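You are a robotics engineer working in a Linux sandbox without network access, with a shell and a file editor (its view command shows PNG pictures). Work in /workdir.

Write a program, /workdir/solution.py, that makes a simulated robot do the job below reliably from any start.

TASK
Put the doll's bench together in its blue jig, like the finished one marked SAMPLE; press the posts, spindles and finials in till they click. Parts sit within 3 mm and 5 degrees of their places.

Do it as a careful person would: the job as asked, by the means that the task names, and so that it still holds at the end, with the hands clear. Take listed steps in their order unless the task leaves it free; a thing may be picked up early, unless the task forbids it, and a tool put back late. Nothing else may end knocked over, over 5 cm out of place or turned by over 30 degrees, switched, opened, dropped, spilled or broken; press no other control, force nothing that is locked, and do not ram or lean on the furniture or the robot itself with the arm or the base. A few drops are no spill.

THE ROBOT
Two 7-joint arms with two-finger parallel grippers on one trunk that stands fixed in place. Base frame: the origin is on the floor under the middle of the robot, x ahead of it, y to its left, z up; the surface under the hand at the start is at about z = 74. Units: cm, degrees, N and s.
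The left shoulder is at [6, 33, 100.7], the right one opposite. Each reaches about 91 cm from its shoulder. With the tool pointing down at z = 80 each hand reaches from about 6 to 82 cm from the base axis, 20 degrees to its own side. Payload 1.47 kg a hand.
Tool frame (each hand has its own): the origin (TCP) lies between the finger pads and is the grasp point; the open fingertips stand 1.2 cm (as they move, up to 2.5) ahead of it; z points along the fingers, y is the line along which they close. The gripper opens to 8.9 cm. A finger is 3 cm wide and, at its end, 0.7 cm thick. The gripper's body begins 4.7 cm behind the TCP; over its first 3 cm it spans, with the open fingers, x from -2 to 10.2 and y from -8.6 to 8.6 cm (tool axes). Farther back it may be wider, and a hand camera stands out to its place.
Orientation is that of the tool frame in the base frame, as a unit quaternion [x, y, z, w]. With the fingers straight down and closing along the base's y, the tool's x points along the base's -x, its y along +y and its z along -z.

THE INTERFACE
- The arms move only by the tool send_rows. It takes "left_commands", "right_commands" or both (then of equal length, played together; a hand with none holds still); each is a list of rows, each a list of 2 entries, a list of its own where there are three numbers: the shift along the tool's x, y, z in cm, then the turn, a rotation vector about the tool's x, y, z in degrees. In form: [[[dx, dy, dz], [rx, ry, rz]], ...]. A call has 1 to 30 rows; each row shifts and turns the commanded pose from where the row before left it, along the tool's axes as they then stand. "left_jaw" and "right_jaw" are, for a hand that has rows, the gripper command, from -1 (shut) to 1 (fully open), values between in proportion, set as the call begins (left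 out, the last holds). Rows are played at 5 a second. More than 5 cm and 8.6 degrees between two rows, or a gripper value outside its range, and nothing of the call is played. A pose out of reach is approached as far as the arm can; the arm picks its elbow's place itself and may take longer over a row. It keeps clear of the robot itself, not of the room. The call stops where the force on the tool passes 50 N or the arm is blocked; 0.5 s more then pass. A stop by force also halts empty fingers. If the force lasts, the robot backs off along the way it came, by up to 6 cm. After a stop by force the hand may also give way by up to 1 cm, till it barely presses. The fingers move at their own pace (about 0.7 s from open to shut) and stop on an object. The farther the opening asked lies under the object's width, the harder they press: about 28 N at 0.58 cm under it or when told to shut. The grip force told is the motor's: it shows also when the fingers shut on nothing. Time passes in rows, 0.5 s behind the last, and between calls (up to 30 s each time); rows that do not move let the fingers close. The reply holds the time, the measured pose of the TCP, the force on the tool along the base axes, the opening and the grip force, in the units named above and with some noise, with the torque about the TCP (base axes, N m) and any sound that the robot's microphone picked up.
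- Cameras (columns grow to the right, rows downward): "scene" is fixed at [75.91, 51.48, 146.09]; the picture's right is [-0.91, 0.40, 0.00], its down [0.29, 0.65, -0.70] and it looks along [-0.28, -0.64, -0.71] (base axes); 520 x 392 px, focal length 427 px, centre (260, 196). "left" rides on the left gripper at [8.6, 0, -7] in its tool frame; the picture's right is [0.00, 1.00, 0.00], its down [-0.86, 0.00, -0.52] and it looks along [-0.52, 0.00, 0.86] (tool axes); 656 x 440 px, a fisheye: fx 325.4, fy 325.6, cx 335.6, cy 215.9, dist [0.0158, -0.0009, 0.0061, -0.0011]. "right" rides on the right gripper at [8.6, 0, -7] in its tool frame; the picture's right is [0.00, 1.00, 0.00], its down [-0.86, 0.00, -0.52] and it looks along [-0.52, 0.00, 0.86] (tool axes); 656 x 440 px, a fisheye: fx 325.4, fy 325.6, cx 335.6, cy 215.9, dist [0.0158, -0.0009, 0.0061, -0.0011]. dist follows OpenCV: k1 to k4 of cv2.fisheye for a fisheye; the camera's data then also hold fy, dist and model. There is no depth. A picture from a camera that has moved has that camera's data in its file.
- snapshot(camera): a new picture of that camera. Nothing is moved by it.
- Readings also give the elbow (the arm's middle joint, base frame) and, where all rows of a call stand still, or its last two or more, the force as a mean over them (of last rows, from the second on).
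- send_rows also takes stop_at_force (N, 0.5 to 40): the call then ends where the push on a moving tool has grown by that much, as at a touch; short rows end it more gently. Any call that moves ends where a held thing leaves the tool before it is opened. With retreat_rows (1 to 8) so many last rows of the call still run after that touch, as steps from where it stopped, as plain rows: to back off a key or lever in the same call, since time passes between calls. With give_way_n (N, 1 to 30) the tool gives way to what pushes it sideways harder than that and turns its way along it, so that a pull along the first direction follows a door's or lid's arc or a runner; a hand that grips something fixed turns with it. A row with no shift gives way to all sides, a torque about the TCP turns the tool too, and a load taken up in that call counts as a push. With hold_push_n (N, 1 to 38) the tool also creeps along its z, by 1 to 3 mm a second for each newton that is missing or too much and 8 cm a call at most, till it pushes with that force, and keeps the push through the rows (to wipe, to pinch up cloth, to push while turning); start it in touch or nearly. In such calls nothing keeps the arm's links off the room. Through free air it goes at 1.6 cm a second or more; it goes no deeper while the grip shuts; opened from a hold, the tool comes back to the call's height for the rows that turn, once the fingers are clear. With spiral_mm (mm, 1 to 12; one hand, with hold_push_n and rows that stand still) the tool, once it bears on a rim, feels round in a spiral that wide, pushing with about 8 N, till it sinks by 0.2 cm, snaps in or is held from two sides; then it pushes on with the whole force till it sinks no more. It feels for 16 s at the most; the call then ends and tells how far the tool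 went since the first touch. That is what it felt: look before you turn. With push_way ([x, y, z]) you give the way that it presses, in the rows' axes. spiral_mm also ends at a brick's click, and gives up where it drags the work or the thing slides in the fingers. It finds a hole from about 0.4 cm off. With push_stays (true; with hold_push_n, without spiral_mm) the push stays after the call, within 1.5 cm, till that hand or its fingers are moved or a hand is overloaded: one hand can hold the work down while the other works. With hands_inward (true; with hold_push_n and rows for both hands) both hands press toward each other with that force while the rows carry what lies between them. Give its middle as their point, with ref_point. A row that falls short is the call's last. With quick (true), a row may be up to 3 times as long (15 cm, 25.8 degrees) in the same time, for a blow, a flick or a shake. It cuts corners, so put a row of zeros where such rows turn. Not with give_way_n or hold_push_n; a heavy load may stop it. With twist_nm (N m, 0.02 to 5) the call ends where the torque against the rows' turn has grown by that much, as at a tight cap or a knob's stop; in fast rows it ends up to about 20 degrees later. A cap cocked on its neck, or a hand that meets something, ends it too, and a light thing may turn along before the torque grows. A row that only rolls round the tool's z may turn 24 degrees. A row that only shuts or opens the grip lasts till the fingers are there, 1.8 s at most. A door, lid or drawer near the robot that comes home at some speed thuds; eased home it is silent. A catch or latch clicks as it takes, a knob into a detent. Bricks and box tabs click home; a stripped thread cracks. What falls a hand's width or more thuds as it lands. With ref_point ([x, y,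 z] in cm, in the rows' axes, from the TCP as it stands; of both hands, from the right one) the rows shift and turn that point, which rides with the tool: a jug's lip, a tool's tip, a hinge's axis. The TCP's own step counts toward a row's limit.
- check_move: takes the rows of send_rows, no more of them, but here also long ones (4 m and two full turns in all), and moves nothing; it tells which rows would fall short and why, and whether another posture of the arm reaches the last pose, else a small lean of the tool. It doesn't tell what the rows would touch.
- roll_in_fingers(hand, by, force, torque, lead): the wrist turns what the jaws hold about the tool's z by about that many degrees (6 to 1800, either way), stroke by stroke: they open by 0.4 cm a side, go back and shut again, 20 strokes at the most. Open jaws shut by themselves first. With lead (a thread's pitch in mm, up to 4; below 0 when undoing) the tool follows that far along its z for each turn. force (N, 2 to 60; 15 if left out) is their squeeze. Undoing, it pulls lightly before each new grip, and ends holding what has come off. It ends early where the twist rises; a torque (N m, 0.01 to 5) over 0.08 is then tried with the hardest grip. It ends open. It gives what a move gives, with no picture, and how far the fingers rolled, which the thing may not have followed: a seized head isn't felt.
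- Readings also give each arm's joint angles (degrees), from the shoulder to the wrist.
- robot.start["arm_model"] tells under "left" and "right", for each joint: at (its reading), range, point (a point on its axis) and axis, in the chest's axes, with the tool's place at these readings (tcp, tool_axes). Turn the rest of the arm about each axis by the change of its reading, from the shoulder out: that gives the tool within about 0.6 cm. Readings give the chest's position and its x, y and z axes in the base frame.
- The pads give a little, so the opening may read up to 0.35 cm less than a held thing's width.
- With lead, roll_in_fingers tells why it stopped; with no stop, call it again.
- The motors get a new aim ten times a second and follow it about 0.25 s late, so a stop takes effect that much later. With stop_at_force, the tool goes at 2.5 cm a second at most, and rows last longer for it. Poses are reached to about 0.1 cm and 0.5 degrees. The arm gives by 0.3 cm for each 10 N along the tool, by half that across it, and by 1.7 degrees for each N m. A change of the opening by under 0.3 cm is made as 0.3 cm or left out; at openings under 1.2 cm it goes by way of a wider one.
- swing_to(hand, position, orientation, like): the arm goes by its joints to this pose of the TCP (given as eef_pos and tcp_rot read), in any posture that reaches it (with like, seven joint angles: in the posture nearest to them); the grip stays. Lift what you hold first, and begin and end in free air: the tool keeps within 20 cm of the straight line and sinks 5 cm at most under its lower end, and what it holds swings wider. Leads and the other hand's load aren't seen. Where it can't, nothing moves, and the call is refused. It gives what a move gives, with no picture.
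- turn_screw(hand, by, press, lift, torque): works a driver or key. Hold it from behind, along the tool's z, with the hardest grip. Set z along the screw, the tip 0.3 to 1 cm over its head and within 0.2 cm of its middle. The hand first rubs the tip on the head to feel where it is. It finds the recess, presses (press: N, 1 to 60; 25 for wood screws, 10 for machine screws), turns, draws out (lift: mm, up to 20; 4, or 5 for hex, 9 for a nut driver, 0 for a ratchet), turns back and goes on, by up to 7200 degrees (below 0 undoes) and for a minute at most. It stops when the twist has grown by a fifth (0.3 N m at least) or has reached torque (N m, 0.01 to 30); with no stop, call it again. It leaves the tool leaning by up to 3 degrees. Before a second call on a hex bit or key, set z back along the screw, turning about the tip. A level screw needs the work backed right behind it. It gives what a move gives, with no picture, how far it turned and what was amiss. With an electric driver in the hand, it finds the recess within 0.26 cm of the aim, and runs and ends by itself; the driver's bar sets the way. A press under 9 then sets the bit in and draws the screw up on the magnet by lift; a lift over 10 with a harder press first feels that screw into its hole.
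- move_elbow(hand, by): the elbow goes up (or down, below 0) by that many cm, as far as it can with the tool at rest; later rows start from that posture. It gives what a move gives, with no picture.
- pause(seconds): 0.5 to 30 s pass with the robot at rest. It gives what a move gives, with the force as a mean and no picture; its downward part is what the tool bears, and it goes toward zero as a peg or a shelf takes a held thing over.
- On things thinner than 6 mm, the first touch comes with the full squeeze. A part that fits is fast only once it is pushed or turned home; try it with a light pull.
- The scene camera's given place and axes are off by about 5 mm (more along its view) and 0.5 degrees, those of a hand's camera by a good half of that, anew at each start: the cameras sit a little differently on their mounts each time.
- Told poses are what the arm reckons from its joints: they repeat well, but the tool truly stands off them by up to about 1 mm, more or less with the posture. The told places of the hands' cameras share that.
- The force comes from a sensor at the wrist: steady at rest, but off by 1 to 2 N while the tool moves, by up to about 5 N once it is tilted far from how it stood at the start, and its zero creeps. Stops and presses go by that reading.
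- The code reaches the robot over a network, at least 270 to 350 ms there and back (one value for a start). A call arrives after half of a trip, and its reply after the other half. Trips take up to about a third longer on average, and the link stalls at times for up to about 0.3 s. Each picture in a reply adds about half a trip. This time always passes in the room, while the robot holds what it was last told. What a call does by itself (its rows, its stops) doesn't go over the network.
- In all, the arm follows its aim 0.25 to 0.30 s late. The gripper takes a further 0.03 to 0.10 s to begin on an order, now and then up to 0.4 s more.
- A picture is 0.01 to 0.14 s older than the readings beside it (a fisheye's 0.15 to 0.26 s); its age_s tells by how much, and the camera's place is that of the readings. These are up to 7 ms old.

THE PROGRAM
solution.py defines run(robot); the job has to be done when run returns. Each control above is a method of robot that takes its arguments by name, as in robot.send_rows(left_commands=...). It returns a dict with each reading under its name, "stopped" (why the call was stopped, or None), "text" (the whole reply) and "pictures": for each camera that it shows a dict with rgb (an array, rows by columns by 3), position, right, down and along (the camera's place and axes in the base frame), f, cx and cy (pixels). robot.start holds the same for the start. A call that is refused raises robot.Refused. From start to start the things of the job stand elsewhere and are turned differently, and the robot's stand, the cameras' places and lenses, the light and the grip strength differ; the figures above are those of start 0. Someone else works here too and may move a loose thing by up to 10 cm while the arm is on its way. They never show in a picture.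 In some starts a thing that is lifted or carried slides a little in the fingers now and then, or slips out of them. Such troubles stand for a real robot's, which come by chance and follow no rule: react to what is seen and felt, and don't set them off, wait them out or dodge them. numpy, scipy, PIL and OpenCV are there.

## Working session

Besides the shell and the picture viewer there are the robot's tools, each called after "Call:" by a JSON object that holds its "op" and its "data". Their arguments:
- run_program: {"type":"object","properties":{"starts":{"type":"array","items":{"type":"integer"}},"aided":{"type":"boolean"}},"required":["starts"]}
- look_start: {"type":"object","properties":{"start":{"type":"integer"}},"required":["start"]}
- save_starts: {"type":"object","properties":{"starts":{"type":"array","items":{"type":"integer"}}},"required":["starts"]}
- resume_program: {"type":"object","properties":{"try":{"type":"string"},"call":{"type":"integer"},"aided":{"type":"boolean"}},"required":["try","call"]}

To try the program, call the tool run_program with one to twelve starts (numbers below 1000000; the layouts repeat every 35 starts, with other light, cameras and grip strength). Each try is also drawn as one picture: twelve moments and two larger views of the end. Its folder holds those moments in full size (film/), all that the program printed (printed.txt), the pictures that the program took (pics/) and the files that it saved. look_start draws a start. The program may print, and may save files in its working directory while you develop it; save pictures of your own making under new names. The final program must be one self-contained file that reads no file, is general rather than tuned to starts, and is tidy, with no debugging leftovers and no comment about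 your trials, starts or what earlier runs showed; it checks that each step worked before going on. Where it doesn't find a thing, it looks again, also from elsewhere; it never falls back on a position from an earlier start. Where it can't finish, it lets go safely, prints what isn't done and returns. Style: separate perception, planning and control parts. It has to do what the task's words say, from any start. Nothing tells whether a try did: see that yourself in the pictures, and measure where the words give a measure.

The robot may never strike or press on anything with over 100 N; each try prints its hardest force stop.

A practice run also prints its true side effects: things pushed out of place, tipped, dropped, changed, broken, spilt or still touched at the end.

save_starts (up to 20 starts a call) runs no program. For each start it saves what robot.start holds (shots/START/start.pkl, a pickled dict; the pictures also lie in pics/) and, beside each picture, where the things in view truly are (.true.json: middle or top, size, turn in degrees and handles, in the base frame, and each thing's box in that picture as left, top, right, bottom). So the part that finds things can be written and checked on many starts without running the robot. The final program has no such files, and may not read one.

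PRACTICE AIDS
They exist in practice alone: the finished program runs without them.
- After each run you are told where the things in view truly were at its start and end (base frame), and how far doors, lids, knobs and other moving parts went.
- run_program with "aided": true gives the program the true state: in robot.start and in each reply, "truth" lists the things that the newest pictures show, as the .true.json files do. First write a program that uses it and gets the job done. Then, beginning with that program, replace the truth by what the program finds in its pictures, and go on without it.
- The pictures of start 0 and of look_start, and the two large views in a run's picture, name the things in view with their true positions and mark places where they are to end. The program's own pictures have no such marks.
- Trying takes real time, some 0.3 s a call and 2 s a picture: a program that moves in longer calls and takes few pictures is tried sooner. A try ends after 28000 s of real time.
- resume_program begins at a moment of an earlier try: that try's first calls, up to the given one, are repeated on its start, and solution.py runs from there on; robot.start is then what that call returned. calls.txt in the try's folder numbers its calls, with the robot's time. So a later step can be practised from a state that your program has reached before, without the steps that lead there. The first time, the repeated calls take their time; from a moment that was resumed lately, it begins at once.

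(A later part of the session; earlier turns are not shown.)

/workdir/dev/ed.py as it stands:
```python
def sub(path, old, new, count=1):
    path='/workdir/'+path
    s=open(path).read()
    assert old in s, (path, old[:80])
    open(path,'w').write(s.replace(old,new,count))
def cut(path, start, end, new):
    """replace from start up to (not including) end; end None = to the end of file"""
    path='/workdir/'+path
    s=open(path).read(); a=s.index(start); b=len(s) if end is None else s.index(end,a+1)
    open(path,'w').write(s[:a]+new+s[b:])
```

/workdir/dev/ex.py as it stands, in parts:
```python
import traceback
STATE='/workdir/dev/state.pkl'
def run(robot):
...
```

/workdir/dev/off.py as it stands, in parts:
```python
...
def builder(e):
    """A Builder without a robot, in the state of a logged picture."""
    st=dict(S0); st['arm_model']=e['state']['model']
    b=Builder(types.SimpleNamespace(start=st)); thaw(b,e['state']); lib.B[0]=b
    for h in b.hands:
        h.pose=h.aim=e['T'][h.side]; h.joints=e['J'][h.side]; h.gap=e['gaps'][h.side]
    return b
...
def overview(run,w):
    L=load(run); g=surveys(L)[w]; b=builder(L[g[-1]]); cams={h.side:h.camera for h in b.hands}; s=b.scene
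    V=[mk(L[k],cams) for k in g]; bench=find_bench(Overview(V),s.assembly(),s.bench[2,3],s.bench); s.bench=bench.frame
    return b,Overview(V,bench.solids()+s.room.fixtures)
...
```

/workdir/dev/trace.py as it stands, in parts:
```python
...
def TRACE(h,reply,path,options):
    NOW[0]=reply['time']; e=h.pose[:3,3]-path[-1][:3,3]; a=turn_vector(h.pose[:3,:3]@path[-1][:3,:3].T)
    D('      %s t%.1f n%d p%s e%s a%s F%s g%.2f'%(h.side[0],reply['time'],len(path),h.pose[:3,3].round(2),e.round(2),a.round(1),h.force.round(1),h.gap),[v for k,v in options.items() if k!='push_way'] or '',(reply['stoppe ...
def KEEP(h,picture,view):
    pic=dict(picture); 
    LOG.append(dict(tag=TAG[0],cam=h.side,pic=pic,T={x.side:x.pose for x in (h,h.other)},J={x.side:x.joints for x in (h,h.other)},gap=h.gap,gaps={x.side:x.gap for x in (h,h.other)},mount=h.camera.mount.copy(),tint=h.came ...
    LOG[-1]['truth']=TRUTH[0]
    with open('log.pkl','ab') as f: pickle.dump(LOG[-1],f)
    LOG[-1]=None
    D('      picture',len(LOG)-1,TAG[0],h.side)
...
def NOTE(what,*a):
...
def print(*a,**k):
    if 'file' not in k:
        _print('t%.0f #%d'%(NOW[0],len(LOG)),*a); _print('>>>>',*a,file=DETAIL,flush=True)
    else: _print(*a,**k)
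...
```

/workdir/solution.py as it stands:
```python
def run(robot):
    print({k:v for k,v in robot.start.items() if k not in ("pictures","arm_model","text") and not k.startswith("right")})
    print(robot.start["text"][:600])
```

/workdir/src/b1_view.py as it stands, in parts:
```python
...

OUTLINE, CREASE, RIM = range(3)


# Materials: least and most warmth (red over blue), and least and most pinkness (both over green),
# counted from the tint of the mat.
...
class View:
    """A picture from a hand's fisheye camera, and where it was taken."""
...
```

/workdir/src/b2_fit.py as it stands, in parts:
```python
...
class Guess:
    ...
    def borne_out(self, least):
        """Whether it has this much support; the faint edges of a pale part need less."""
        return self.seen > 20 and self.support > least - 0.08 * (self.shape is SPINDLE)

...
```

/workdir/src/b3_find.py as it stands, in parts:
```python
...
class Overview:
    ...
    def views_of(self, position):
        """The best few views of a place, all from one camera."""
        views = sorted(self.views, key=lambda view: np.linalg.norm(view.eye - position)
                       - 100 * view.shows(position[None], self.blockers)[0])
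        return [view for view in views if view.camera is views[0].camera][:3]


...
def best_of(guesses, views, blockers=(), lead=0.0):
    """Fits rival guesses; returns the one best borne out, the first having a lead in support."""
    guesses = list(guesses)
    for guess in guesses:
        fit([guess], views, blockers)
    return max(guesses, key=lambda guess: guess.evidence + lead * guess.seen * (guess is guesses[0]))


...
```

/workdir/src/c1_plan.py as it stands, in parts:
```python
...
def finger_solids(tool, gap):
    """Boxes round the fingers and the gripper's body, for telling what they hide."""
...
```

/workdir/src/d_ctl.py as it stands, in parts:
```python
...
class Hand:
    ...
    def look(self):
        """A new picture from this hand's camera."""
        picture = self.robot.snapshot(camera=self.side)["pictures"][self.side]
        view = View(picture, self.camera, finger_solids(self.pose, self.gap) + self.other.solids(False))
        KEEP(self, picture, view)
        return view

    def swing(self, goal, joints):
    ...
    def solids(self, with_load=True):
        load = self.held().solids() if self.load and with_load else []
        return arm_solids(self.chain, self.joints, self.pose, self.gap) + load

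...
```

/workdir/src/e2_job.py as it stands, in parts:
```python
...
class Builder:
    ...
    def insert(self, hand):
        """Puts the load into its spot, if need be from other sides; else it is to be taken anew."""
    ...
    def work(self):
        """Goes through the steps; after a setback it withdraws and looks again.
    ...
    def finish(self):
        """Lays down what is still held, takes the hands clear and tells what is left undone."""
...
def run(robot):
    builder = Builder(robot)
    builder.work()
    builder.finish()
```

```bash
cd /workdir && cat src/c1_plan.py
```

```text
# ======================================================================================
# Planning
# ======================================================================================

WRIST_BACK, WRIST_OFFSET = 24.7, 7.6    # from the TCP back to the wrist, and across to joint 6
STRETCH = 63.9                          # longest usable span from shoulder to joint 6
ARM_RADIUS = 6.0
CAMERA_PLACE = np.array([8.6, 0, -7])   # in the tool frame
CAMERA_AXES = np.array([[0, 1, 0], [-0.86, 0, -0.52], [-0.52, 0, 0.86]]).T     # right, down, along
SIGHT = 24.0                            # angle from the tool's z at which the camera sees best
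AZIMUTHS = np.arange(-180, 180, 15)
ROLL_LIMIT = 148.0                      # beyond this angle of joint 7 the arm throws its elbow


class Chain:
    """Kinematics of one arm, for many poses at once."""

    def __init__(self, model, chest, chest_axes):
        axes = np.array(chest_axes, float).T
        self.rest = np.radians(model["at"])
        self.low, self.high = np.radians(model["range"]).T + np.radians([[5], [-5]])
        self.points = np.array(model["point"]) @ axes.T + chest
        self.axes = unit(np.array(model["axis"]) @ axes.T)
        self.tcp = axes @ model["tcp"] + chest
        self.tool = Rotation.from_matrix(axes @ np.array(model["tool_axes"]).T).as_matrix()
        self.shoulder = self.points[0]
        self.skews = [np.cross(np.eye(3), axis) for axis in self.axes]
        self.shunned = []   # tool poses at which something has just gone wrong

    def shun(self, frame):
        self.shunned = [frame, *self.shunned[:2]]

    def forward(self, joints):
        """TCP positions and rotations, and a point on and the direction of each joint's axis."""
        count = len(joints)
        rotation, offset = np.tile(np.eye(3), (count, 1, 1)), np.zeros((count, 3))
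        points, axes = np.zeros((2, count, 7, 3))
        for j, skew in enumerate(self.skews):
            points[:, j] = rotation @ self.points[j] + offset
            axes[:, j] = rotation @ self.axes[j]
            angle = (joints[:, j] - self.rest[j])[:, None, None]
            rotation = rotation @ (np.eye(3) + np.sin(angle) * skew
                                   + (1 - np.cos(angle)) * (skew @ skew))
            offset = points[:, j] - rotation @ self.points[j]
        return rotation @ self.tcp + offset, rotation @ self.tool, points, axes

    def descend(self, poses, joints, rounds, elbow_freedom=1.0):
        """Damped least squares from the given joints: the joints reached and the misses."""
        weight = np.array([1, 1, elbow_freedom, 1, 1, 1, 1])
        for _ in range(rounds):
            position, rotation, points, axes = self.forward(joints)
            twist = Rotation.from_matrix(poses[:, :3, :3] @ rotation.transpose(0, 2, 1))
            miss = np.hstack([(poses[:, :3, 3] - position) / 30, twist.as_rotvec()])
            slopes = np.concatenate([np.cross(axes, position[:, None] - points) / 30, axes], 2)
            slopes = slopes * weight[:, None]
            gram = slopes.transpose(0, 2, 1) @ slopes + 5e-4 * np.eye(6)
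            step = (slopes @ np.linalg.solve(gram, miss[..., None]))[..., 0] * weight
            step *= np.minimum(1, 0.4 / np.maximum(np.abs(step).max(1, keepdims=True), 1e-9))
            joints = np.clip(joints + step, self.low, self.high)
        return joints, 30 * np.linalg.norm(miss, axis=1)

    def span(self, poses):
        """Shortest distance from the shoulder to joint 6 with the tool at these poses."""
        along = poses[..., :3, 2]
        to_shoulder = self.shoulder - poses[..., :3, 3] + WRIST_BACK * along
        across = to_shoulder - (to_shoulder * along).sum(-1, keepdims=True) * along
        return np.linalg.norm(to_shoulder - WRIST_OFFSET * unit(across), axis=-1)

    def postures(self, poses):
        """An elbow-up posture for each pose and its strain (infinite where there is none)."""
        poses = np.asarray(poses)
        joints, strain = np.zeros((len(poses), 7)), np.full(len(poses), np.inf)
        span = self.span(poses)
        near = np.flatnonzero(span < STRETCH)
        if not len(near):
            return joints, strain
        wrist = poses[near, :3, 3] - WRIST_BACK * poses[near, :3, 2] - self.shoulder
        seeds = np.tile(np.radians([0, 20, 0, 100, 0, 50, 0]), (3, len(near), 1))
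        seeds[..., 0] = np.arctan2(wrist[:, 1], wrist[:, 0]) * np.sign(self.axes[0, 2])
        seeds[..., 6] = np.radians([[-110], [0], [110]])
        found, miss = self.descend(np.tile(poses[near], (3, 1, 1)), seeds.reshape(-1, 7), 26, 0.3)
        size = np.degrees(np.abs(found))
        cost = (size[:, 6] / 150) ** 4 + (size[:, 4] / 110) ** 4 + (size[:, 2] / 40) ** 2
        cost += np.maximum(size[:, 3] - 145, 0) / 20
        cost[(miss > 0.3) | (size[:, 6] > ROLL_LIMIT) | (size[:, 4] > 130)] = np.inf
        best = cost.reshape(3, -1).argmin(0) * len(near) + np.arange(len(near))
        joints[near] = found[best]
        strain[near] = cost[best] + (np.maximum(span[near] - 58, 0) / 5) ** 2
        return joints, strain

    def follows(self, joints, path, obstacles):
        """Whether the arm, starting from these joints, keeps to the path with its wrist in range."""
        postures = [joints]
        rolls = np.maximum(np.abs(joints[[4, 6]]) + 0.05, np.radians([150, ROLL_LIMIT + 6]))
        for frame in path:
            (joints,), (miss,) = self.descend(frame[None], joints[None], 4)
            if miss > 0.3:
                (joints,), (miss,) = self.descend(frame[None], joints[None], 16)
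            if miss > 0.8 or (np.abs(joints[[4, 6]]) > rolls).any():
                return False
            postures.append(joints)
        room = self.elbow_room(np.array(postures), obstacles)
        return room.min() >= min(room[0] - 0.5, 0)

    def elbow_room(self, joints, obstacles):
        """For each posture, how far the arm from the elbow to the wrist keeps off the obstacles."""
        points = self.forward(joints)[2]
        arm = points[:, 3:4] + (points[:, 5:6] - points[:, 3:4]) * np.linspace(0, 1, 6)[:, None]
        return np.min([solid.distances(arm) for solid in obstacles], (0, 2)) - ARM_RADIUS

    def drawn_in(self, frame):
        """The pose, moved level towards the shoulder until it is within reach."""
        inward = unit((self.shoulder - frame[:3, 3]) * [1, 1, 0])
        for _ in range(6):
            frame = shifted(frame, inward * max(self.span(frame) - STRETCH + 0.3, 0))
        return frame


def box_skin(low, high, spacing, margin=0.0):
    """Points (x, y, z, margin) all over the faces of a box."""
    counts = [max(2, int(np.ceil((b - a) / spacing)) + 1) for a, b in zip(low, high)]
    index = np.indices(counts).reshape(3, -1).T
    index = index[((index == 0) | (index == np.array(counts) - 1)).any(1)]
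    points = low + index / (np.array(counts) - 1) * np.subtract(high, low)
    return np.column_stack([points, np.full(len(points), margin)])


def fingertip(gap):
    """How far the fingertips stand ahead of the TCP at this opening."""
    return np.sqrt(5.5 ** 2 - (gap / 2 - 0.9) ** 2) - 3.0


def gripper_skin(gap):
    """Balls (x, y, z, radius) in the tool frame that cover the gripper and its camera."""
    tip, pad = fingertip(gap), gap / 2
    knuckle = np.linspace([0, pad + 1.0, tip - 4.6, 1.0],
                          [0, 5.2 + 0.35 * gap, -4.3 - 0.3 * gap, 1.1], 5)
    finger = np.vstack([box_skin([-1.55, pad, tip - 1.0], [1.55, pad + 0.75, tip], 0.65),
                        box_skin([-1.55, pad, tip - 5.0], [1.55, pad + 1.5, tip - 1.0], 0.8),
                        knuckle + [0.6, 0, 0, 0], knuckle - [0.6, 0, 0, 0]])
    return np.vstack([finger, finger * [1, -1, 1, 1],
                      box_skin([-1.6, -4.6, -10], [2.7, 4.6, -5.5], 1.3, 1.0),
                      box_skin([-2.3, -3.6, -16], [2.3, 3.6, -10], 2.2, 1.9),
                      [[-4.3, y, z, 2.0] for y in (-1, 1) for z in (-9.3, -11.8)],
                      [[9.6, 0, -8.5, 2.7], [6.5, 0, -10.8, 1.6]],
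                      [[0, 0, -18, 5.6], [0, 0, -22, 5.6], [0, 0, -26, 6.5]]])


def part_skin(shape, hold):
    """Balls in the tool frame that cover a held part."""
    if isinstance(shape, Block):
        balls = box_skin(-shape.half, shape.half, 1.2)
    else:
        heights = np.arange(0.3, shape.length, 0.5)
        balls = np.column_stack([heights[:, None] * Z, shape.radius_at(heights)])
    return np.column_stack([place(inverse(hold), balls[:, :3]), balls[:, 3]])


def finger_solids(tool, gap):
    """Boxes round the fingers and the gripper's body, for telling what they hide."""
    tip, solids = fingertip(gap), [Solid(tool @ pose([0, 0, -7.5]), np.array([3.4, 6.0, 3.0]))]
    for side in (-1, 1):
        for middle, half in (([0, gap / 2 + 0.45, tip - 2.5], [1.6, 0.45, 2.55]),
                             ([0, gap / 2 + 0.85, tip - 3.0], [1.6, 0.75, 2.05]),
                             ([0, gap / 2 + 3.0, tip - 5.6], [1.7, 2.9, 1.7])):
            solids.append(Solid(tool @ pose(np.multiply(middle, [1, side, 1])), np.array(half)))
    return solids


def gripper_solids(tool, gap):
    """What a gripper, its camera and the wrist take up."""
    return [Solid.capsule(*place(tool, [-WRIST_BACK * Z, -16 * Z]), ARM_RADIUS),
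            Solid.capsule(*place(tool, [[9.6, 0, -8.5], [5, 0, -11]]), 2.7), *finger_solids(tool, gap)]


def arm_solids(chain, joints, tool, gap):
    """What an arm and its gripper take up."""
    corners = [*chain.forward(joints[None])[2][0, [1, 3, 5]], place(tool, -WRIST_BACK * Z)]
    return [Solid.capsule(a, b, ARM_RADIUS) for a, b in zip(corners, corners[1:])] + gripper_solids(tool, gap)


def clearances(poses, skin, obstacles):
    """For each tool pose, the least distance from the balls of the skin to any obstacle, up to 3."""
    def placed(frames, points):
        return points @ frames[:, :3, :3].transpose(0, 2, 1) + frames[:, None, :3, 3]

    poses = np.asarray(poses)
    least = np.full(len(poses), 3.0)
    cells, owners = np.unique(skin[:, :3] // 6, axis=0, return_inverse=True)
    clusters = [skin[owners.ravel() == k] for k in range(len(cells))]
    middles = np.array([balls[:, :3].mean(0) for balls in clusters])
    sizes = [(np.linalg.norm(balls[:, :3] - middle, axis=1) + balls[:, 3]).max()
             for balls, middle in zip(clusters, middles)]
    middles = placed(poses, middles)
    for solid in obstacles:
        near = solid.distances(middles) - sizes < least[:, None]
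        for k in np.flatnonzero(near.any(0)):
            which, balls = near[:, k], clusters[k]
            room = solid.distances(placed(poses[which], balls[:, :3])) - balls[:, 3]
            least[which] = np.minimum(least[which], room.min(1))
    return least


def rate(chain, poses, skin, obstacles, least=0.2, rises=(0.0,)):
    """What each tool pose costs in strain and tight fit; infinite where it can't be taken.

    The poses must also be open to the arm when raised by each of the rises.
    """
    poses = np.asarray(poses)
    costs = np.zeros(len(poses))
    for frame in chain.shunned:
        costs += 2 * (norm(poses[:, :3, 3] - frame[:3, 3]) < 7) * (turn_angles(poses, frame) < 25)
    raised = [poses + (pose(Z * rise) - pose()) for rise in rises]
    for frames in raised:
        costs[chain.span(frames) >= STRETCH] = np.inf
    for frames in raised:
        live = np.flatnonzero(np.isfinite(costs))
        room = clearances(frames[live], skin, obstacles)
        costs[live] += np.where(room >= least, 0.5 / (np.maximum(room, 0) + 0.2), np.inf) / len(rises)
    for frames in raised[:1] + raised[1:][-1:]:
        live = np.flatnonzero(np.isfinite(costs))
        joints, strain = chain.postures(frames[live])
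        strain[chain.elbow_room(joints, obstacles) < 1.5] = np.inf
        costs[live] += strain / min(len(rises), 2)
    return costs


def cheapest(costs, count):
    """Indices of the lowest finite costs."""
    return [k for k in np.argsort(costs)[:count] if np.isfinite(costs[k])]


def viewpoints(target, tilts, distances):
    """Tool poses whose camera sees the target, from all round at these tilts from plumb."""
    poses = []
    for azimuth, tilt, reach in product(AZIMUTHS, tilts, distances):
        eye = target - reach * pointing(azimuth, tilt)[:, 2]
        for rotation in (pointing(azimuth, tilt - SIGHT), pointing(azimuth + 180, -tilt - SIGHT)):
            poses.append(pose(eye - rotation @ CAMERA_PLACE, rotation))
    return np.array(poses)


def sight_lines(poses, points):
    """For each tool pose: its camera's place, and the rays from there to each of the points."""
    eyes = (poses[:, :3, :3] @ CAMERA_PLACE + poses[:, :3, 3])[:, None]
    return eyes, points - eyes


def in_sight(poses, gap, points, blockers, backdrops=()):
    """For each tool pose, the share of the points that its camera has in the picture and in the open.

    Points in line with one of the backdrops would not stand out, and don't count.
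    """
    eyes, rays = sight_lines(poses, points)
    local = rays @ poses[:, :3, :3]
    seen = (np.abs(unit(local) @ CAMERA_AXES - Z) < [0.75, 0.52, 0.6]).all(-1)
    for solid in finger_solids(pose(), gap):
        seen &= ~solid.hides(CAMERA_PLACE, CAMERA_PLACE + local)
    for solid in blockers:
        seen &= ~solid.hides(eyes, points)
    for solid in backdrops:
        seen &= ~solid.hides(eyes, points + 12 * unit(rays))
    return seen.mean(1)


def wrist_turns(start, goal, count):
    """The two ways of turning the tool from one rotation to another, the shorter first."""
    tilts, spins = [], []
    for rotation in (start, goal):
        tilt = turn_onto(-Z, rotation[:, 2])
        tilts.append(turn_vector(tilt))
        spins.append(bearing(-(tilt.T @ rotation)[:, 0]))
    short = (spins[1] - spins[0] + 180) % 360 - 180
    for spin in (short, short - np.copysign(360, short)):
        steps = max(count, int((abs(spin) + np.linalg.norm(tilts[1] - tilts[0])) / 7.5) + 1)
        yield [turn(tilts[0] + (tilts[1] - tilts[0]) * t) @ pointing(spins[0] + spin * t)
               for t in np.arange(steps + 1) / steps]


def through(corners):
    """A path from the first of these poses through the others."""
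    path = corners[:1]
    for corner in corners[1:]:
        if max(distance(path[-1], corner)) > 1e-3:
            path += between(path[-1], corner)
    return path


def routes(chain, joints, start, goal):
    """Paths from start to goal: straight, over the top, backing out and in, and with all joints turning evenly."""
    ends = [[shifted(end, -back * end[:3, 2] * [1, 1, 0]) for end, back in zip((start, goal), backs)]
            for backs in ((0, 0), (12, 0), (0, 12), (12, 12))
            if not any(back and end[2, 2] < -0.9 for end, back in zip((start, goal), backs))]
    turns = list(wrist_turns(start[:3, :3], goal[:3, :3], int(distance(start, goal)[0] / 4) + 1))
    top = max(start[2, 3], goal[2, 3])
    levels = [(start[2, 3], goal[2, 3])] + [(top + up,) * 2 for up in (0, 3, 6, 10, 15, 21)]
    for (out, into), rotations, (first, last) in product(ends, turns, levels):
        line = np.linspace([*out[:2, 3], first], [*into[:2, 3], last], len(rotations))
        yield through([start, out, *(chain.drawn_in(pose(*p)) for p in zip(line, rotations)), into, goal])
    for (out, into), level in product(ends, levels):
        raised = [chain.drawn_in(pose([*end[:2, 3], z], end[:3, :3])) for end, z in zip((out, into), level)]
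        (first,), _ = chain.descend(raised[0][None], joints[None], 20)
        (last,), (strain,) = chain.postures(raised[1:])
        if np.isfinite(strain):
            postures = np.linspace(first, last, int(np.degrees(np.abs(last - first).max()) / 4) + 2)[1:-1]
            yield through([start, out, raised[0], *map(pose, *chain.forward(postures)[:2]), raised[1], into, goal])


def find_route(chain, joints, start, goal, skin, obstacles):
    """Poses that lead from start to goal clear of the obstacles, or None; close ones if it is tight."""
    ends, tight = clearances([start, goal], skin, obstacles), None
    for path in routes(chain, joints, start, goal) if ends[1] > 0 else ():
        fine = np.array([start] + [p for a, b in zip(path, path[1:]) for p in between(a, b, 1.5, 4)])
        moved = np.transpose([norm(fine[:, :3, 3] - end[:3, 3]) + turn_angles(fine, end) / 10
                              for end in (start, goal)])
        wanted = (ends - 0.15 + 0.12 * np.maximum(moved - 4, 0)).min(1)
        room = clearances(fine, skin, obstacles)
        roomy, passable = ((room >= np.minimum(wanted, most)).all() for most in (2.0, 0.8))
        if (roomy or passable and not tight) and chain.follows(joints, path[1:], obstacles):
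            if roomy:
                return path[1:]
            tight = list(fine[1:])
    return tight
```

```bash
cd /workdir && cat src/c3_scene.py; grep -n "TRACE(\|KEEP(\|NOTE(\|TAG\[" src/*.py
```

```text
class Pickup(NamedTuple):
    cost: float
    hand: object = None
    part: Guess = None
    grip: Grip = None
    tool: np.ndarray = None
    spot: Spot = None       # None if the part is only to be moved

    def __bool__(self):
        return bool(np.isfinite(self.cost))


@dataclass
class Scene:
    """All that is known about the table."""
    bench: np.ndarray = None    # the jig's frame
    room: Room = None
    loose: list = field(default_factory=list)
    placed: list = field(default_factory=list)
    clicked: list = field(default_factory=list)
    doubtful: Spot = None       # counted as placed, but yet to be looked at

    def assembly(self, shapes=(JIG, *STAGES), without=None):
        """The jig and the parts in it, or those of them that have one of the shapes."""
        members = [(JIG, pose())] + [(spot.shape, spot.frame) for spot in self.placed if spot is not without]
        return Group([member for member in members if member[0] in shapes])

    def open_spots(self, shape):
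        return [spot for spot in STAGES[shape] if spot not in self.placed]

    def next_spot(self, shape):
        """The spot whose turn it is, if it is one for this shape."""
        spot = next(spot for spot in SPOTS if spot not in self.placed)
        return spot if spot.shape is shape else None

    def unplace(self, spot):
        self.placed, self.clicked = ([own for own in spots if own is not spot] for spots in (self.placed, self.clicked))
        self.doubtful = None

    def unpressed(self):
        return [spot for spot in self.placed if spot.clicks and spot not in self.clicked]

    def things(self, without=None):
        loose = [solid for part in self.loose if part is not without for solid in part.solids(0.15)]
        return self.assembly().solids(self.bench) + loose

    def obstacles(self, without=None, sunk=0.0):
        return self.room.solids(sunk) + self.things(without)

    def forecast(self, shape):
        """The scene as it will be when parts of this shape have their turn."""
        earlier = list(STAGES)[:list(STAGES).index(shape)]
        return replace(self, loose=[part for part in self.loose if part.shape not in earlier],
                       placed=[spot for spot in SPOTS if spot.shape in earlier or spot in self.placed])


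def place_costs(scene, hand, spot, grips):
    """For each grip (rows) and each way in which the part fits (columns), the cost of placing it."""
    short = spot.depth - ENTRY if spot.shape is FINIAL else 0.0
    return grip_costs(hand.chain, spot.frames(scene.bench), grips, scene.obstacles(),
                      (short, spot.depth + HOVER))


def pick_costs(scene, hand, part, grips):
    obstacles = scene.obstacles(part, 0.25) + ([] if part.shape is FINIAL else part.solids())
    return grip_costs(hand.chain, pick_frames(part), grips, obstacles, (0, 1.2, APPROACH))


def cheapest_pickup(hand, part, grips, costs, spot=None):
    costs = costs + np.array([grip.cost for grip in grips])[:, None]
    row, column = np.unravel_index(costs.argmin(), costs.shape)
    return Pickup(costs.min(), hand, part, grips[row], pick_frames(part)[column] @ grips[row].hold, spot)


def direct_pickup(scene, hands, parts, spots):
    """Shares the parts out among the spots, and returns the hardest of the pickups that go straight there."""
    best = {pair: Pickup(np.inf) for pair in product(range(len(parts)), range(len(spots)))}
    for hand, standing in product(hands, {stands(part) for part in parts}):
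        grips = working_grips(spots[0].shape, standing)
        picks = {n: pick_costs(scene, hand, part, grips) for n, part in enumerate(parts)
                 if stands(part) == standing and not overturned(part)}
        for k, spot in enumerate(spots) if np.isfinite(list(picks.values())).any() else ():
            places = place_costs(scene, hand, spot, grips).min(1, keepdims=True)
            for n, costs in picks.items():
                option = cheapest_pickup(hand, parts[n], grips, costs + places, spot)
                best[n, k] = min(best[n, k], option, key=lambda pickup: pickup.cost)
    table = np.reshape([min(pickup.cost, 50) for pickup in best.values()], (len(parts), -1))
    chosen = [best[pair] for pair in zip(*linear_sum_assignment(table))]
    return max(filter(None, chosen), key=lambda pickup: pickup.cost, default=Pickup(np.inf))


def moving_pickup(scene, hands, parts):
    """The best way to take one of the parts up at all."""
    options = [Pickup(np.inf)]
    for hand, part in product(hands, parts):
        grips = carrying_grips(part)
        options.append(cheapest_pickup(hand, part, grips, pick_costs(scene, hand, part, grips)))
    return min(options, key=lambda pickup: pickup.cost)


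def early_pickup(scene, hands, current):
    """A part that has to be moved before its turn, because the growing bench would hem it in."""
    for part in scene.loose:
        if part.shape is not current and not stands(part):
            future = scene.forecast(part.shape)
            if not direct_pickup(future, hands, [part], scene.open_spots(part.shape)):
                now = moving_pickup(scene, hands, [part])
                if now.cost < moving_pickup(future, hands, [part]).cost - 0.5:
                    return now
    return Pickup(np.inf)


def clearing_pickup(scene, hands, part):
    """The pickup of a neighbour that is all that keeps the hands from a part."""
    for other in scene.loose:
        if other is not part and clearances([part.frame], part_skin(part.shape, pose()), other.solids()) < 2.9:
            without = replace(scene, loose=[own for own in scene.loose if own is not other])
            pickup = moving_pickup(without, hands, [part]) and moving_pickup(scene, hands, [other])
            if pickup:
                return pickup
    return Pickup(np.inf)


def shoving_plans(scene, hands, part):
    """Ways (cost, hand, its poses before and after) to shove a part to where it can be taken, best first."""
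    start, skin = pick_frames(part)[0], part_skin(part.shape, pose())
    fixed = replace(scene, loose=list(filter(stands, scene.loose))).obstacles(sunk=0.45)
    options = [shove for shove in shoves(part) for room in [clearances(shove.frames(start), skin, fixed)]
               if room.min() > min(room[0], 0) - 0.2]
    if not options:
        return []
    frames = np.array([shove.frames(start)[-1] for shove in options])
    grips = sorted(carrying_grips(part), key=lambda grip: grip.cost)[:80]
    others = scene.obstacles(part, 0.1)
    later = np.min([grip_costs(hand.chain, frames, grips, scene.obstacles(part, 0.25), (0, APPROACH))
                    for hand in hands], (0, 1)).clip(0, 12)
    later += norm((frames @ np.append(part.shape.middle, 1))[:, :3] - MEETING_PLACES[0]) / 3
    later -= clearances(frames, skin, scene.room.fixtures + scene.things(part))
    plans = []
    for k, hand in product(np.argsort(later), hands):
        poses, costs = shoving_poses(options[k], lie_of(part)[3])
        stroke = pose(options[k].way * (options[k].stroke + 0.6)) - pose()
        costs += rate(hand.chain, poses, gripper_skin(0), others + part.solids(), 0.15, (0, 1.5, APPROACH))
        for share in (0.3, 0.6, 1):
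            live = np.isfinite(costs)
            costs[live] += rate(hand.chain, poses[live] + share * stroke, gripper_skin(0), others, 0.15) / 3
        plans += [(later[k] + costs[n] / 2, hand, poses[n], poses[n] + stroke) for n in cheapest(costs, 1)]
        if len(plans) > 5:
            break
    return sorted(plans, key=lambda plan: plan[0])


def resting_frames(scene, shape, lie):
    """Poses in which a part would lie free and flat in front of the robot."""
    rotation, length, width, height = lie
    corner = np.array([length / 2 + 1.5, width / 2 + 2.5, 0])
    around, frames = box_skin(-corner, corner, 1.2), []
    for x, y, yaw in product(range(38, 67, 4), range(-36, 37, 6), range(0, 360, 45)):
        frame = pose([x, y, 0], turn(Z * yaw))
        floor = scene.room.floor(place(frame, around[:, :3]))
        if np.ptp(floor) == 0:
            frames.append(shifted(frame, Z * (floor[0] + height / 2)))
    free = clearances(frames, around, scene.room.fixtures + scene.things()) > 1.5
    return np.array(frames)[free] @ pose(rotation @ -shape.middle, rotation)


def follow_up_costs(scene, hands, shape, frames):
    """What it would cost to take a part from each of these resting poses to its place."""
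    best, grips = np.full(len(frames), np.inf), working_grips(shape)
    for hand in hands:
        places = np.min([place_costs(scene, hand, spot, grips).min(1)
                         for spot in scene.open_spots(shape)], 0) + [grip.cost for grip in grips]
        for k in cheapest(places, 6):
            costs = grip_costs(hand.chain, frames, [grips[k]], scene.obstacles(sunk=0.25), (0, APPROACH))
            best = np.minimum(best, places[k] + costs[0])
    return best


def put_down_poses(scene, hand):
    """Where to lay down what the hand holds: tool poses, their costs and the part's frames.

    Where the gripper is in the way, the part is let go a little higher, a rod with one end raised.
    """
    shape, grip, lie = hand.load.shape, hand.load.grip, hand.load.lie
    frames = resting_frames(scene, shape, lie)
    later = np.minimum(follow_up_costs(scene.forecast(shape), (hand, hand.other), shape, frames), 20)
    later += norm(frames[:, :2, 3] - MEETING_PLACES[0, :2]) / 50
    later += 2 * (shape is SPINDLE) * (frames[:, 2, 3] < scene.room.mat_top)    # it shows best on the mat
    spins = [0] if isinstance(shape, Block) else [0, 180]
    ways = [(drop, 0) for drop in (0.0, 0.5, 1.0, 1.5)] + [(0, slope) for slope in (15, 30, 45) if shape in RODS]
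    options = list(product(np.argsort(later, kind="stable")[:150], spins, ways))
    held = np.array([shifted(frames[k], Z * drop) @ pose(rotation=turn(-Y * slope) @ turn(Z * spin))
                     for k, spin, (drop, slope) in options])
    costs = grip_costs(hand.chain, held, [grip], scene.obstacles(sunk=0.25), (0, APPROACH))[0]
    costs += [later[k] + 6 * drop + slope / 8 for k, _, (drop, slope) in options]
    return held @ grip.hold, costs, [frames[k] for k, _, _ in options]


def poking_poses(scene, hand, points, leans, edge, obstacles=()):
    """Tool poses with the middle or the lower edge of the shut fingertips on the points, and costs."""
    options = list(product(points, leans, AZIMUTHS))
    poses = np.array([pose(point, pointing(azimuth, lean))
                      @ pose([-1.55 * edge * np.sign(lean), 0, -fingertip(0)])
                      for point, lean, azimuth in options])
    costs = rate(hand.chain, poses, gripper_skin(0), scene.obstacles(), 0.2, (0.8, HOVER))
    if obstacles:
        costs[clearances(poses, gripper_skin(0), obstacles) < 1.5] = np.inf
    return poses, costs + [(lean / (30 if edge else 12)) ** 2 for _, lean, _ in options]


def pressing_plans(scene, hands, spot):
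    """Ways (cost, hand, its pose, the other hand's pose or None) to press a part in, best first.

    A push beyond the legs would tip the bench, so the other hand then holds down its far end.
    """
    top = place(scene.bench @ spot.frame, Z * (spot.shape.length + 0.2))
    x = spot.frame[0, 3]
    y, z = (1.9, 17.7) if spot.shape is FINIAL else (-0.8, 8.1)
    rests = place(scene.bench, [[-np.sign(x) * off, y, z] for off in (4, 6.5)])
    plans = []
    for hand in hands:
        poses, costs = poking_poses(scene, hand, [top], range(-30, 31, 10), False)
        if abs(x) < LEG_SPOTS[-1][0]:
            plans += [(costs[k], hand, poses[k], None) for k in cheapest(costs, 3)]
            continue
        away = unit(top - rests[0])
        for k in cheapest(costs + poses[:, :3, 2] @ away - poses[:, :3, 0] @ away / 2, 5):
            arm = arm_solids(hand.chain, hand.chain.postures(poses[[k]])[0][0], poses[k], 0)
            holds, more = poking_poses(scene, hand.other, rests, range(-45, 46, 15), True, arm)
            plans += [(costs[k] + more[n], hand, poses[k], holds[n]) for n in cheapest(more, 1)]
    return sorted(plans, key=lambda plan: plan[0])


def sight_costs(scene, spot, part, poses, gap, blockers):
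    """For each tool pose, how badly its camera would see a part go into its spot, and the bench."""
    heights = np.linspace(0.2, part.solids()[0].half[2], 4)
    points = place(part.frame, np.vstack([spot.mating_points() + Z * height for height in heights]))
    marks = np.vstack([place(solid.frame, box_skin(-solid.half - 0.2, solid.half + 0.2, 4)[:, :3])
                       for solid in scene.assembly({JIG, SEAT, RAIL} & set(spot.base)).solids(scene.bench)])
    row = Group([(other.shape, other.frame) for other in scene.placed if other.frame[2, 3] == spot.frame[2, 3]])
    blockers = blockers + scene.things()
    return (5 * (1 - in_sight(poses, gap, points, blockers, row.solids(scene.bench, 0.6)))
            + 0.6 / (0.15 + in_sight(poses, gap, marks, blockers + part.solids())))


def hand_over_plans(scene, hand):
    """Ways (cost, the load's frame, grip) in which the other hand can take the load, best first."""
    shape, hold, taker, obstacles = hand.load.shape, hand.load.grip.hold, hand.other, scene.obstacles()
    turns = product(range(0, 360, 30), range(-90, 91, 30), range(0, 360, 30))
    rotations = [turn(Z * yaw) @ turn(Y * pitch) @ turn(X * roll) for yaw, pitch, roll in turns]
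    frames = np.array([pose(middle - rotation @ shape.middle, rotation)
                       for middle, rotation in product(MEETING_PLACES, rotations)])
    frames = frames[(frames @ hold)[:, 2, 2] < 0.1]
    giving = rate(hand.chain, frames @ hold, hand.skin(), obstacles, 2.0)
    frames, giving = frames[np.isfinite(giving)], giving[np.isfinite(giving)]
    grips = [grip for grip in working_grips(shape) if clearances(
        [grip.hold, backed(grip.hold)], gripper_skin(grip.opening + 1.5), gripper_solids(hold, hand.gap + 2)).min() > 1]
    if not grips or not len(frames):
        return []
    later = np.min([place_costs(scene.forecast(shape), taker, spot, grips).min(1)
                    for spot in scene.open_spots(shape)], 0).clip(0, 10) + [grip.cost for grip in grips]
    plans = []
    for k in cheapest(later, 8):
        tools, skin = frames @ grips[k].hold, gripper_skin(grips[k].opening)
        costs = later[k] + giving + rate(taker.chain, tools, skin, obstacles, 2.0) + 2 * tools[:, 2, 2]
        for n in cheapest(costs, 3):
            arm = arm_solids(hand.chain, hand.chain.postures([frames[n] @ hold])[0][0], frames[n] @ hold, hand.gap)
            if np.isfinite(rate(taker.chain, [tools[n], backed(tools[n])], skin, arm, 0.8)).all():
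                plans.append((costs[n], frames[n], grips[k]))
    return sorted(plans, key=lambda plan: plan[0])
src/d_ctl.py:71:        TRACE(self, reply, path, options)
src/d_ctl.py:135:            NOTE("push", self.force - Z * unloaded, place(self.pose, tip) - spot, self.clicked)
src/d_ctl.py:175:        KEEP(self, picture, view)
src/e1_look.py:68:            TAG[0] = "survey"
src/e1_look.py:85:            NOTE("survey", self)
src/e1_look.py:100:        TAG[0] = "calib"
src/e1_look.py:116:        NOTE("refit", part, best)
src/e1_look.py:123:        TAG[0] = "study"
src/e1_look.py:138:        TAG[0] = "recheck"
src/e1_look.py:145:        TAG[0] = "follow"
src/e1_look.py:148:        NOTE("refit", held, seen)
src/e1_look.py:166:        NOTE("watch", self, hand, target)
src/e1_look.py:182:        NOTE("compare", base, part, rivals, views, spot)
src/e1_look.py:190:        TAG[0] = "measure"
src/e1_look.py:221:        TAG[0] = "inspect"
src/e2_job.py:39:        NOTE("pick", pickup)
src/e2_job.py:45:            NOTE("pick", pickup)
src/e2_job.py:73:        NOTE("shove", plans[0], part)
src/e2_job.py:119:        NOTE("put_down", frames[k], costs[k])
src/e2_job.py:134:        NOTE("hand_over", plans[k])
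src/e2_job.py:165:            NOTE("lower", force, depth, hand)
src/e2_job.py:179:            NOTE("miss", misses)
src/e2_job.py:205:                TAG[0] = "judge"
src/e2_job.py:219:        NOTE("press", plans[0])
```

```bash
cd /workdir && cp -r src bak/src_31 && cat > /tmp/e.py <<'EOF'
import sys; sys.path.insert(0,'/workdir/dev')
from ed import *
sub('src/d_ctl.py','''        view = View(picture, self.camera, finger_solids(self.pose, self.gap) + self.other.solids(False))
        KEEP(self, picture, view)
        return view
''','''        KEEP(self, picture, None)
        return View(picture, self.camera, finger_solids(self.pose, self.gap) + self.other.solids(False))
''')
sub('src/e2_job.py','''    builder.work()
    builder.finish()''','''    try:
        builder.work()
    finally:
        builder.finish()''')
EOF
python3 /tmp/e.py
cat > final.py <<'EOF'
import glob,re
parts=[]
for f in sorted(glob.glob('/workdir/src/[a-e]*.py')):
    lines=[l for l in open(f).read().split('\n') if not re.match(r'\s*(TRACE\(|KEEP\(|NOTE\(|TAG\[0\])',l)]
    parts.append('\n'.join(lines).strip('\n'))
open('/workdir/solution.py','w').write('\n\n\n'.join(parts)+'\n')
EOF
mv final.py dev/final.py; python3 dev/final.py; python3 -m py_compile solution.py; python3 -m pyflakes solution.py; wc solution.py; awk 'length>120 {print FILENAME":"FNR": "length": "$0}' src/*.py; grep -n "TRACE\|KEEP\|NOTE\|TAG\|open(\|pickle\|print(" solution.py
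python3 - <<'EOF'
import ast,re
s=open('/workdir/solution.py').read(); t=ast.parse(s)
names=set()
for n in ast.walk(t):
    if isinstance(n,(ast.FunctionDef,ast.ClassDef)): names.add(n.name)
for n in t.body:
    if isinstance(n,ast.Assign):
        for x in ast.walk(n):
            if isinstance(x,ast.Name) and isinstance(x.ctx,ast.Store): names.add(x.id)
    if isinstance(n,(ast.Import,ast.ImportFrom)):
        for a in n.names: names.add(a.asname or a.name)
print([n for n in names if len(re.findall(r'\b'+n+r'\b',s))<2])
EOF
```

```text
  2493  14881 124868 solution.py
src/b3_find.py:54: 122:                 like *= np.clip(cv2.morphologyEx(np.log(green + 6), cv2.MORPH_TOPHAT, np.ones((6, 6))) / 0.12 - 0.2, 0, 1)
src/b3_find.py:306: 122:     found = [part for part in found if best_of([part], overview.views_of(part.middle), overview.blockers).borne_out(0.72)]
src/c2_grasp.py:194: 122:                 costs.append(3 * overhang / height + abs(aside) / 40 + abs(side - face.mean()) + 1 / (np.ptp(face) + 0.4))
1283:STAGES = {
1291:SPOTS = [spot for spots in STAGES.values() for spot in spots]
1479:    def assembly(self, shapes=(JIG, *STAGES), without=None):
1485:        return [spot for spot in STAGES[shape] if spot not in self.placed]
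1508:        earlier = list(STAGES)[:list(STAGES).index(shape)]
2135:        others = scene.assembly(set(STAGES) - set(spot.base), spot).solids(level)
2424:        shape = next((shape for shape in STAGES if scene.open_spots(shape)), None)
2471:                print(f"Setback: {setback}")
2482:                print(f"Setback: {setback}")
2485:        print("Not done: " + ", ".join(undone) if undone else "The bench is put together.")
['run', '__bool__']
python3.13: No module named pyflakes
```

```bash
cd /workdir && cat > /tmp/e.py <<'EOF'
import sys; sys.path.insert(0,'/workdir/dev')
from ed import *
sub('src/b3_find.py','''                like *= np.clip(cv2.morphologyEx(np.log(green + 6), cv2.MORPH_TOPHAT, np.ones((6, 6))) / 0.12 - 0.2, 0, 1)
''','''                ridge = cv2.morphologyEx(np.log(green + 6), cv2.MORPH_TOPHAT, np.ones((6, 6)))
                like *= np.clip(ridge / 0.12 - 0.2, 0, 1)
''')
sub('src/b3_find.py','''    found = [part for part in found if best_of([part], overview.views_of(part.middle), overview.blockers).borne_out(0.72)]
''','''    found = [part for part in found
             if best_of([part], overview.views_of(part.middle), overview.blockers).borne_out(0.72)]
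''')
sub('src/c2_grasp.py','''                costs.append(3 * overhang / height + abs(aside) / 40 + abs(side - face.mean()) + 1 / (np.ptp(face) + 0.4))
''','''                costs.append(3 * overhang / height + abs(aside) / 40 + abs(side - face.mean())
                             + 1 / (np.ptp(face) + 0.4))
''')
sub('src/b1_view.py','''OUTLINE, CREASE, RIM = range(3)


''','''OUTLINE, CREASE, RIM = range(3)     # kinds of edges

''')
sub('src/c1_plan.py','''# Planning
''','''# Planning: the arms' reach, their room and their routes
''')
s=open('/workdir/src/c3_scene.py').read()
open('/workdir/src/c3_scene.py','w').write('''

# ======================================================================================
# Planning: choosing the next move
# ======================================================================================

'''+s.lstrip('\n'))
EOF
python3 /tmp/e.py; python3 dev/final.py; cat > dev/lint.py <<'EOF'
import ast,builtins,symtable
s=open('/workdir/solution.py').read(); top=symtable.symtable(s,'s','exec')
G={x.get_name() for x in top.get_symbols() if x.is_assigned() or x.is_imported() or x.is_namespace()}|set(dir(builtins))
def walk(t):
    for x in t.get_symbols():
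        if x.is_global() and x.is_referenced() and x.get_name() not in G: print('undefined',t.get_name(),x.get_name())
    for c in t.get_children(): walk(c)
walk(top)
for f in ast.walk(ast.parse(s)):
    if isinstance(f,ast.FunctionDef):
        st={n.id for n in ast.walk(f) if isinstance(n,ast.Name) and isinstance(n.ctx,ast.Store)}|{a.arg for a in f.args.args}
        ld={n.id for n in ast.walk(f) if isinstance(n,ast.Name) and isinstance(n.ctx,ast.Load)}
        if st-ld-{'_','self'}: print('unused',f.name,st-ld-{'_','self'})
print('long',[i for i,l in enumerate(s.split('\n'),1) if len(l)>120])
EOF
python3 dev/lint.py; python3 -c "import solution; print('ok')"; cp solution.py bak/final_1.py
```

```text
long []
ok
```

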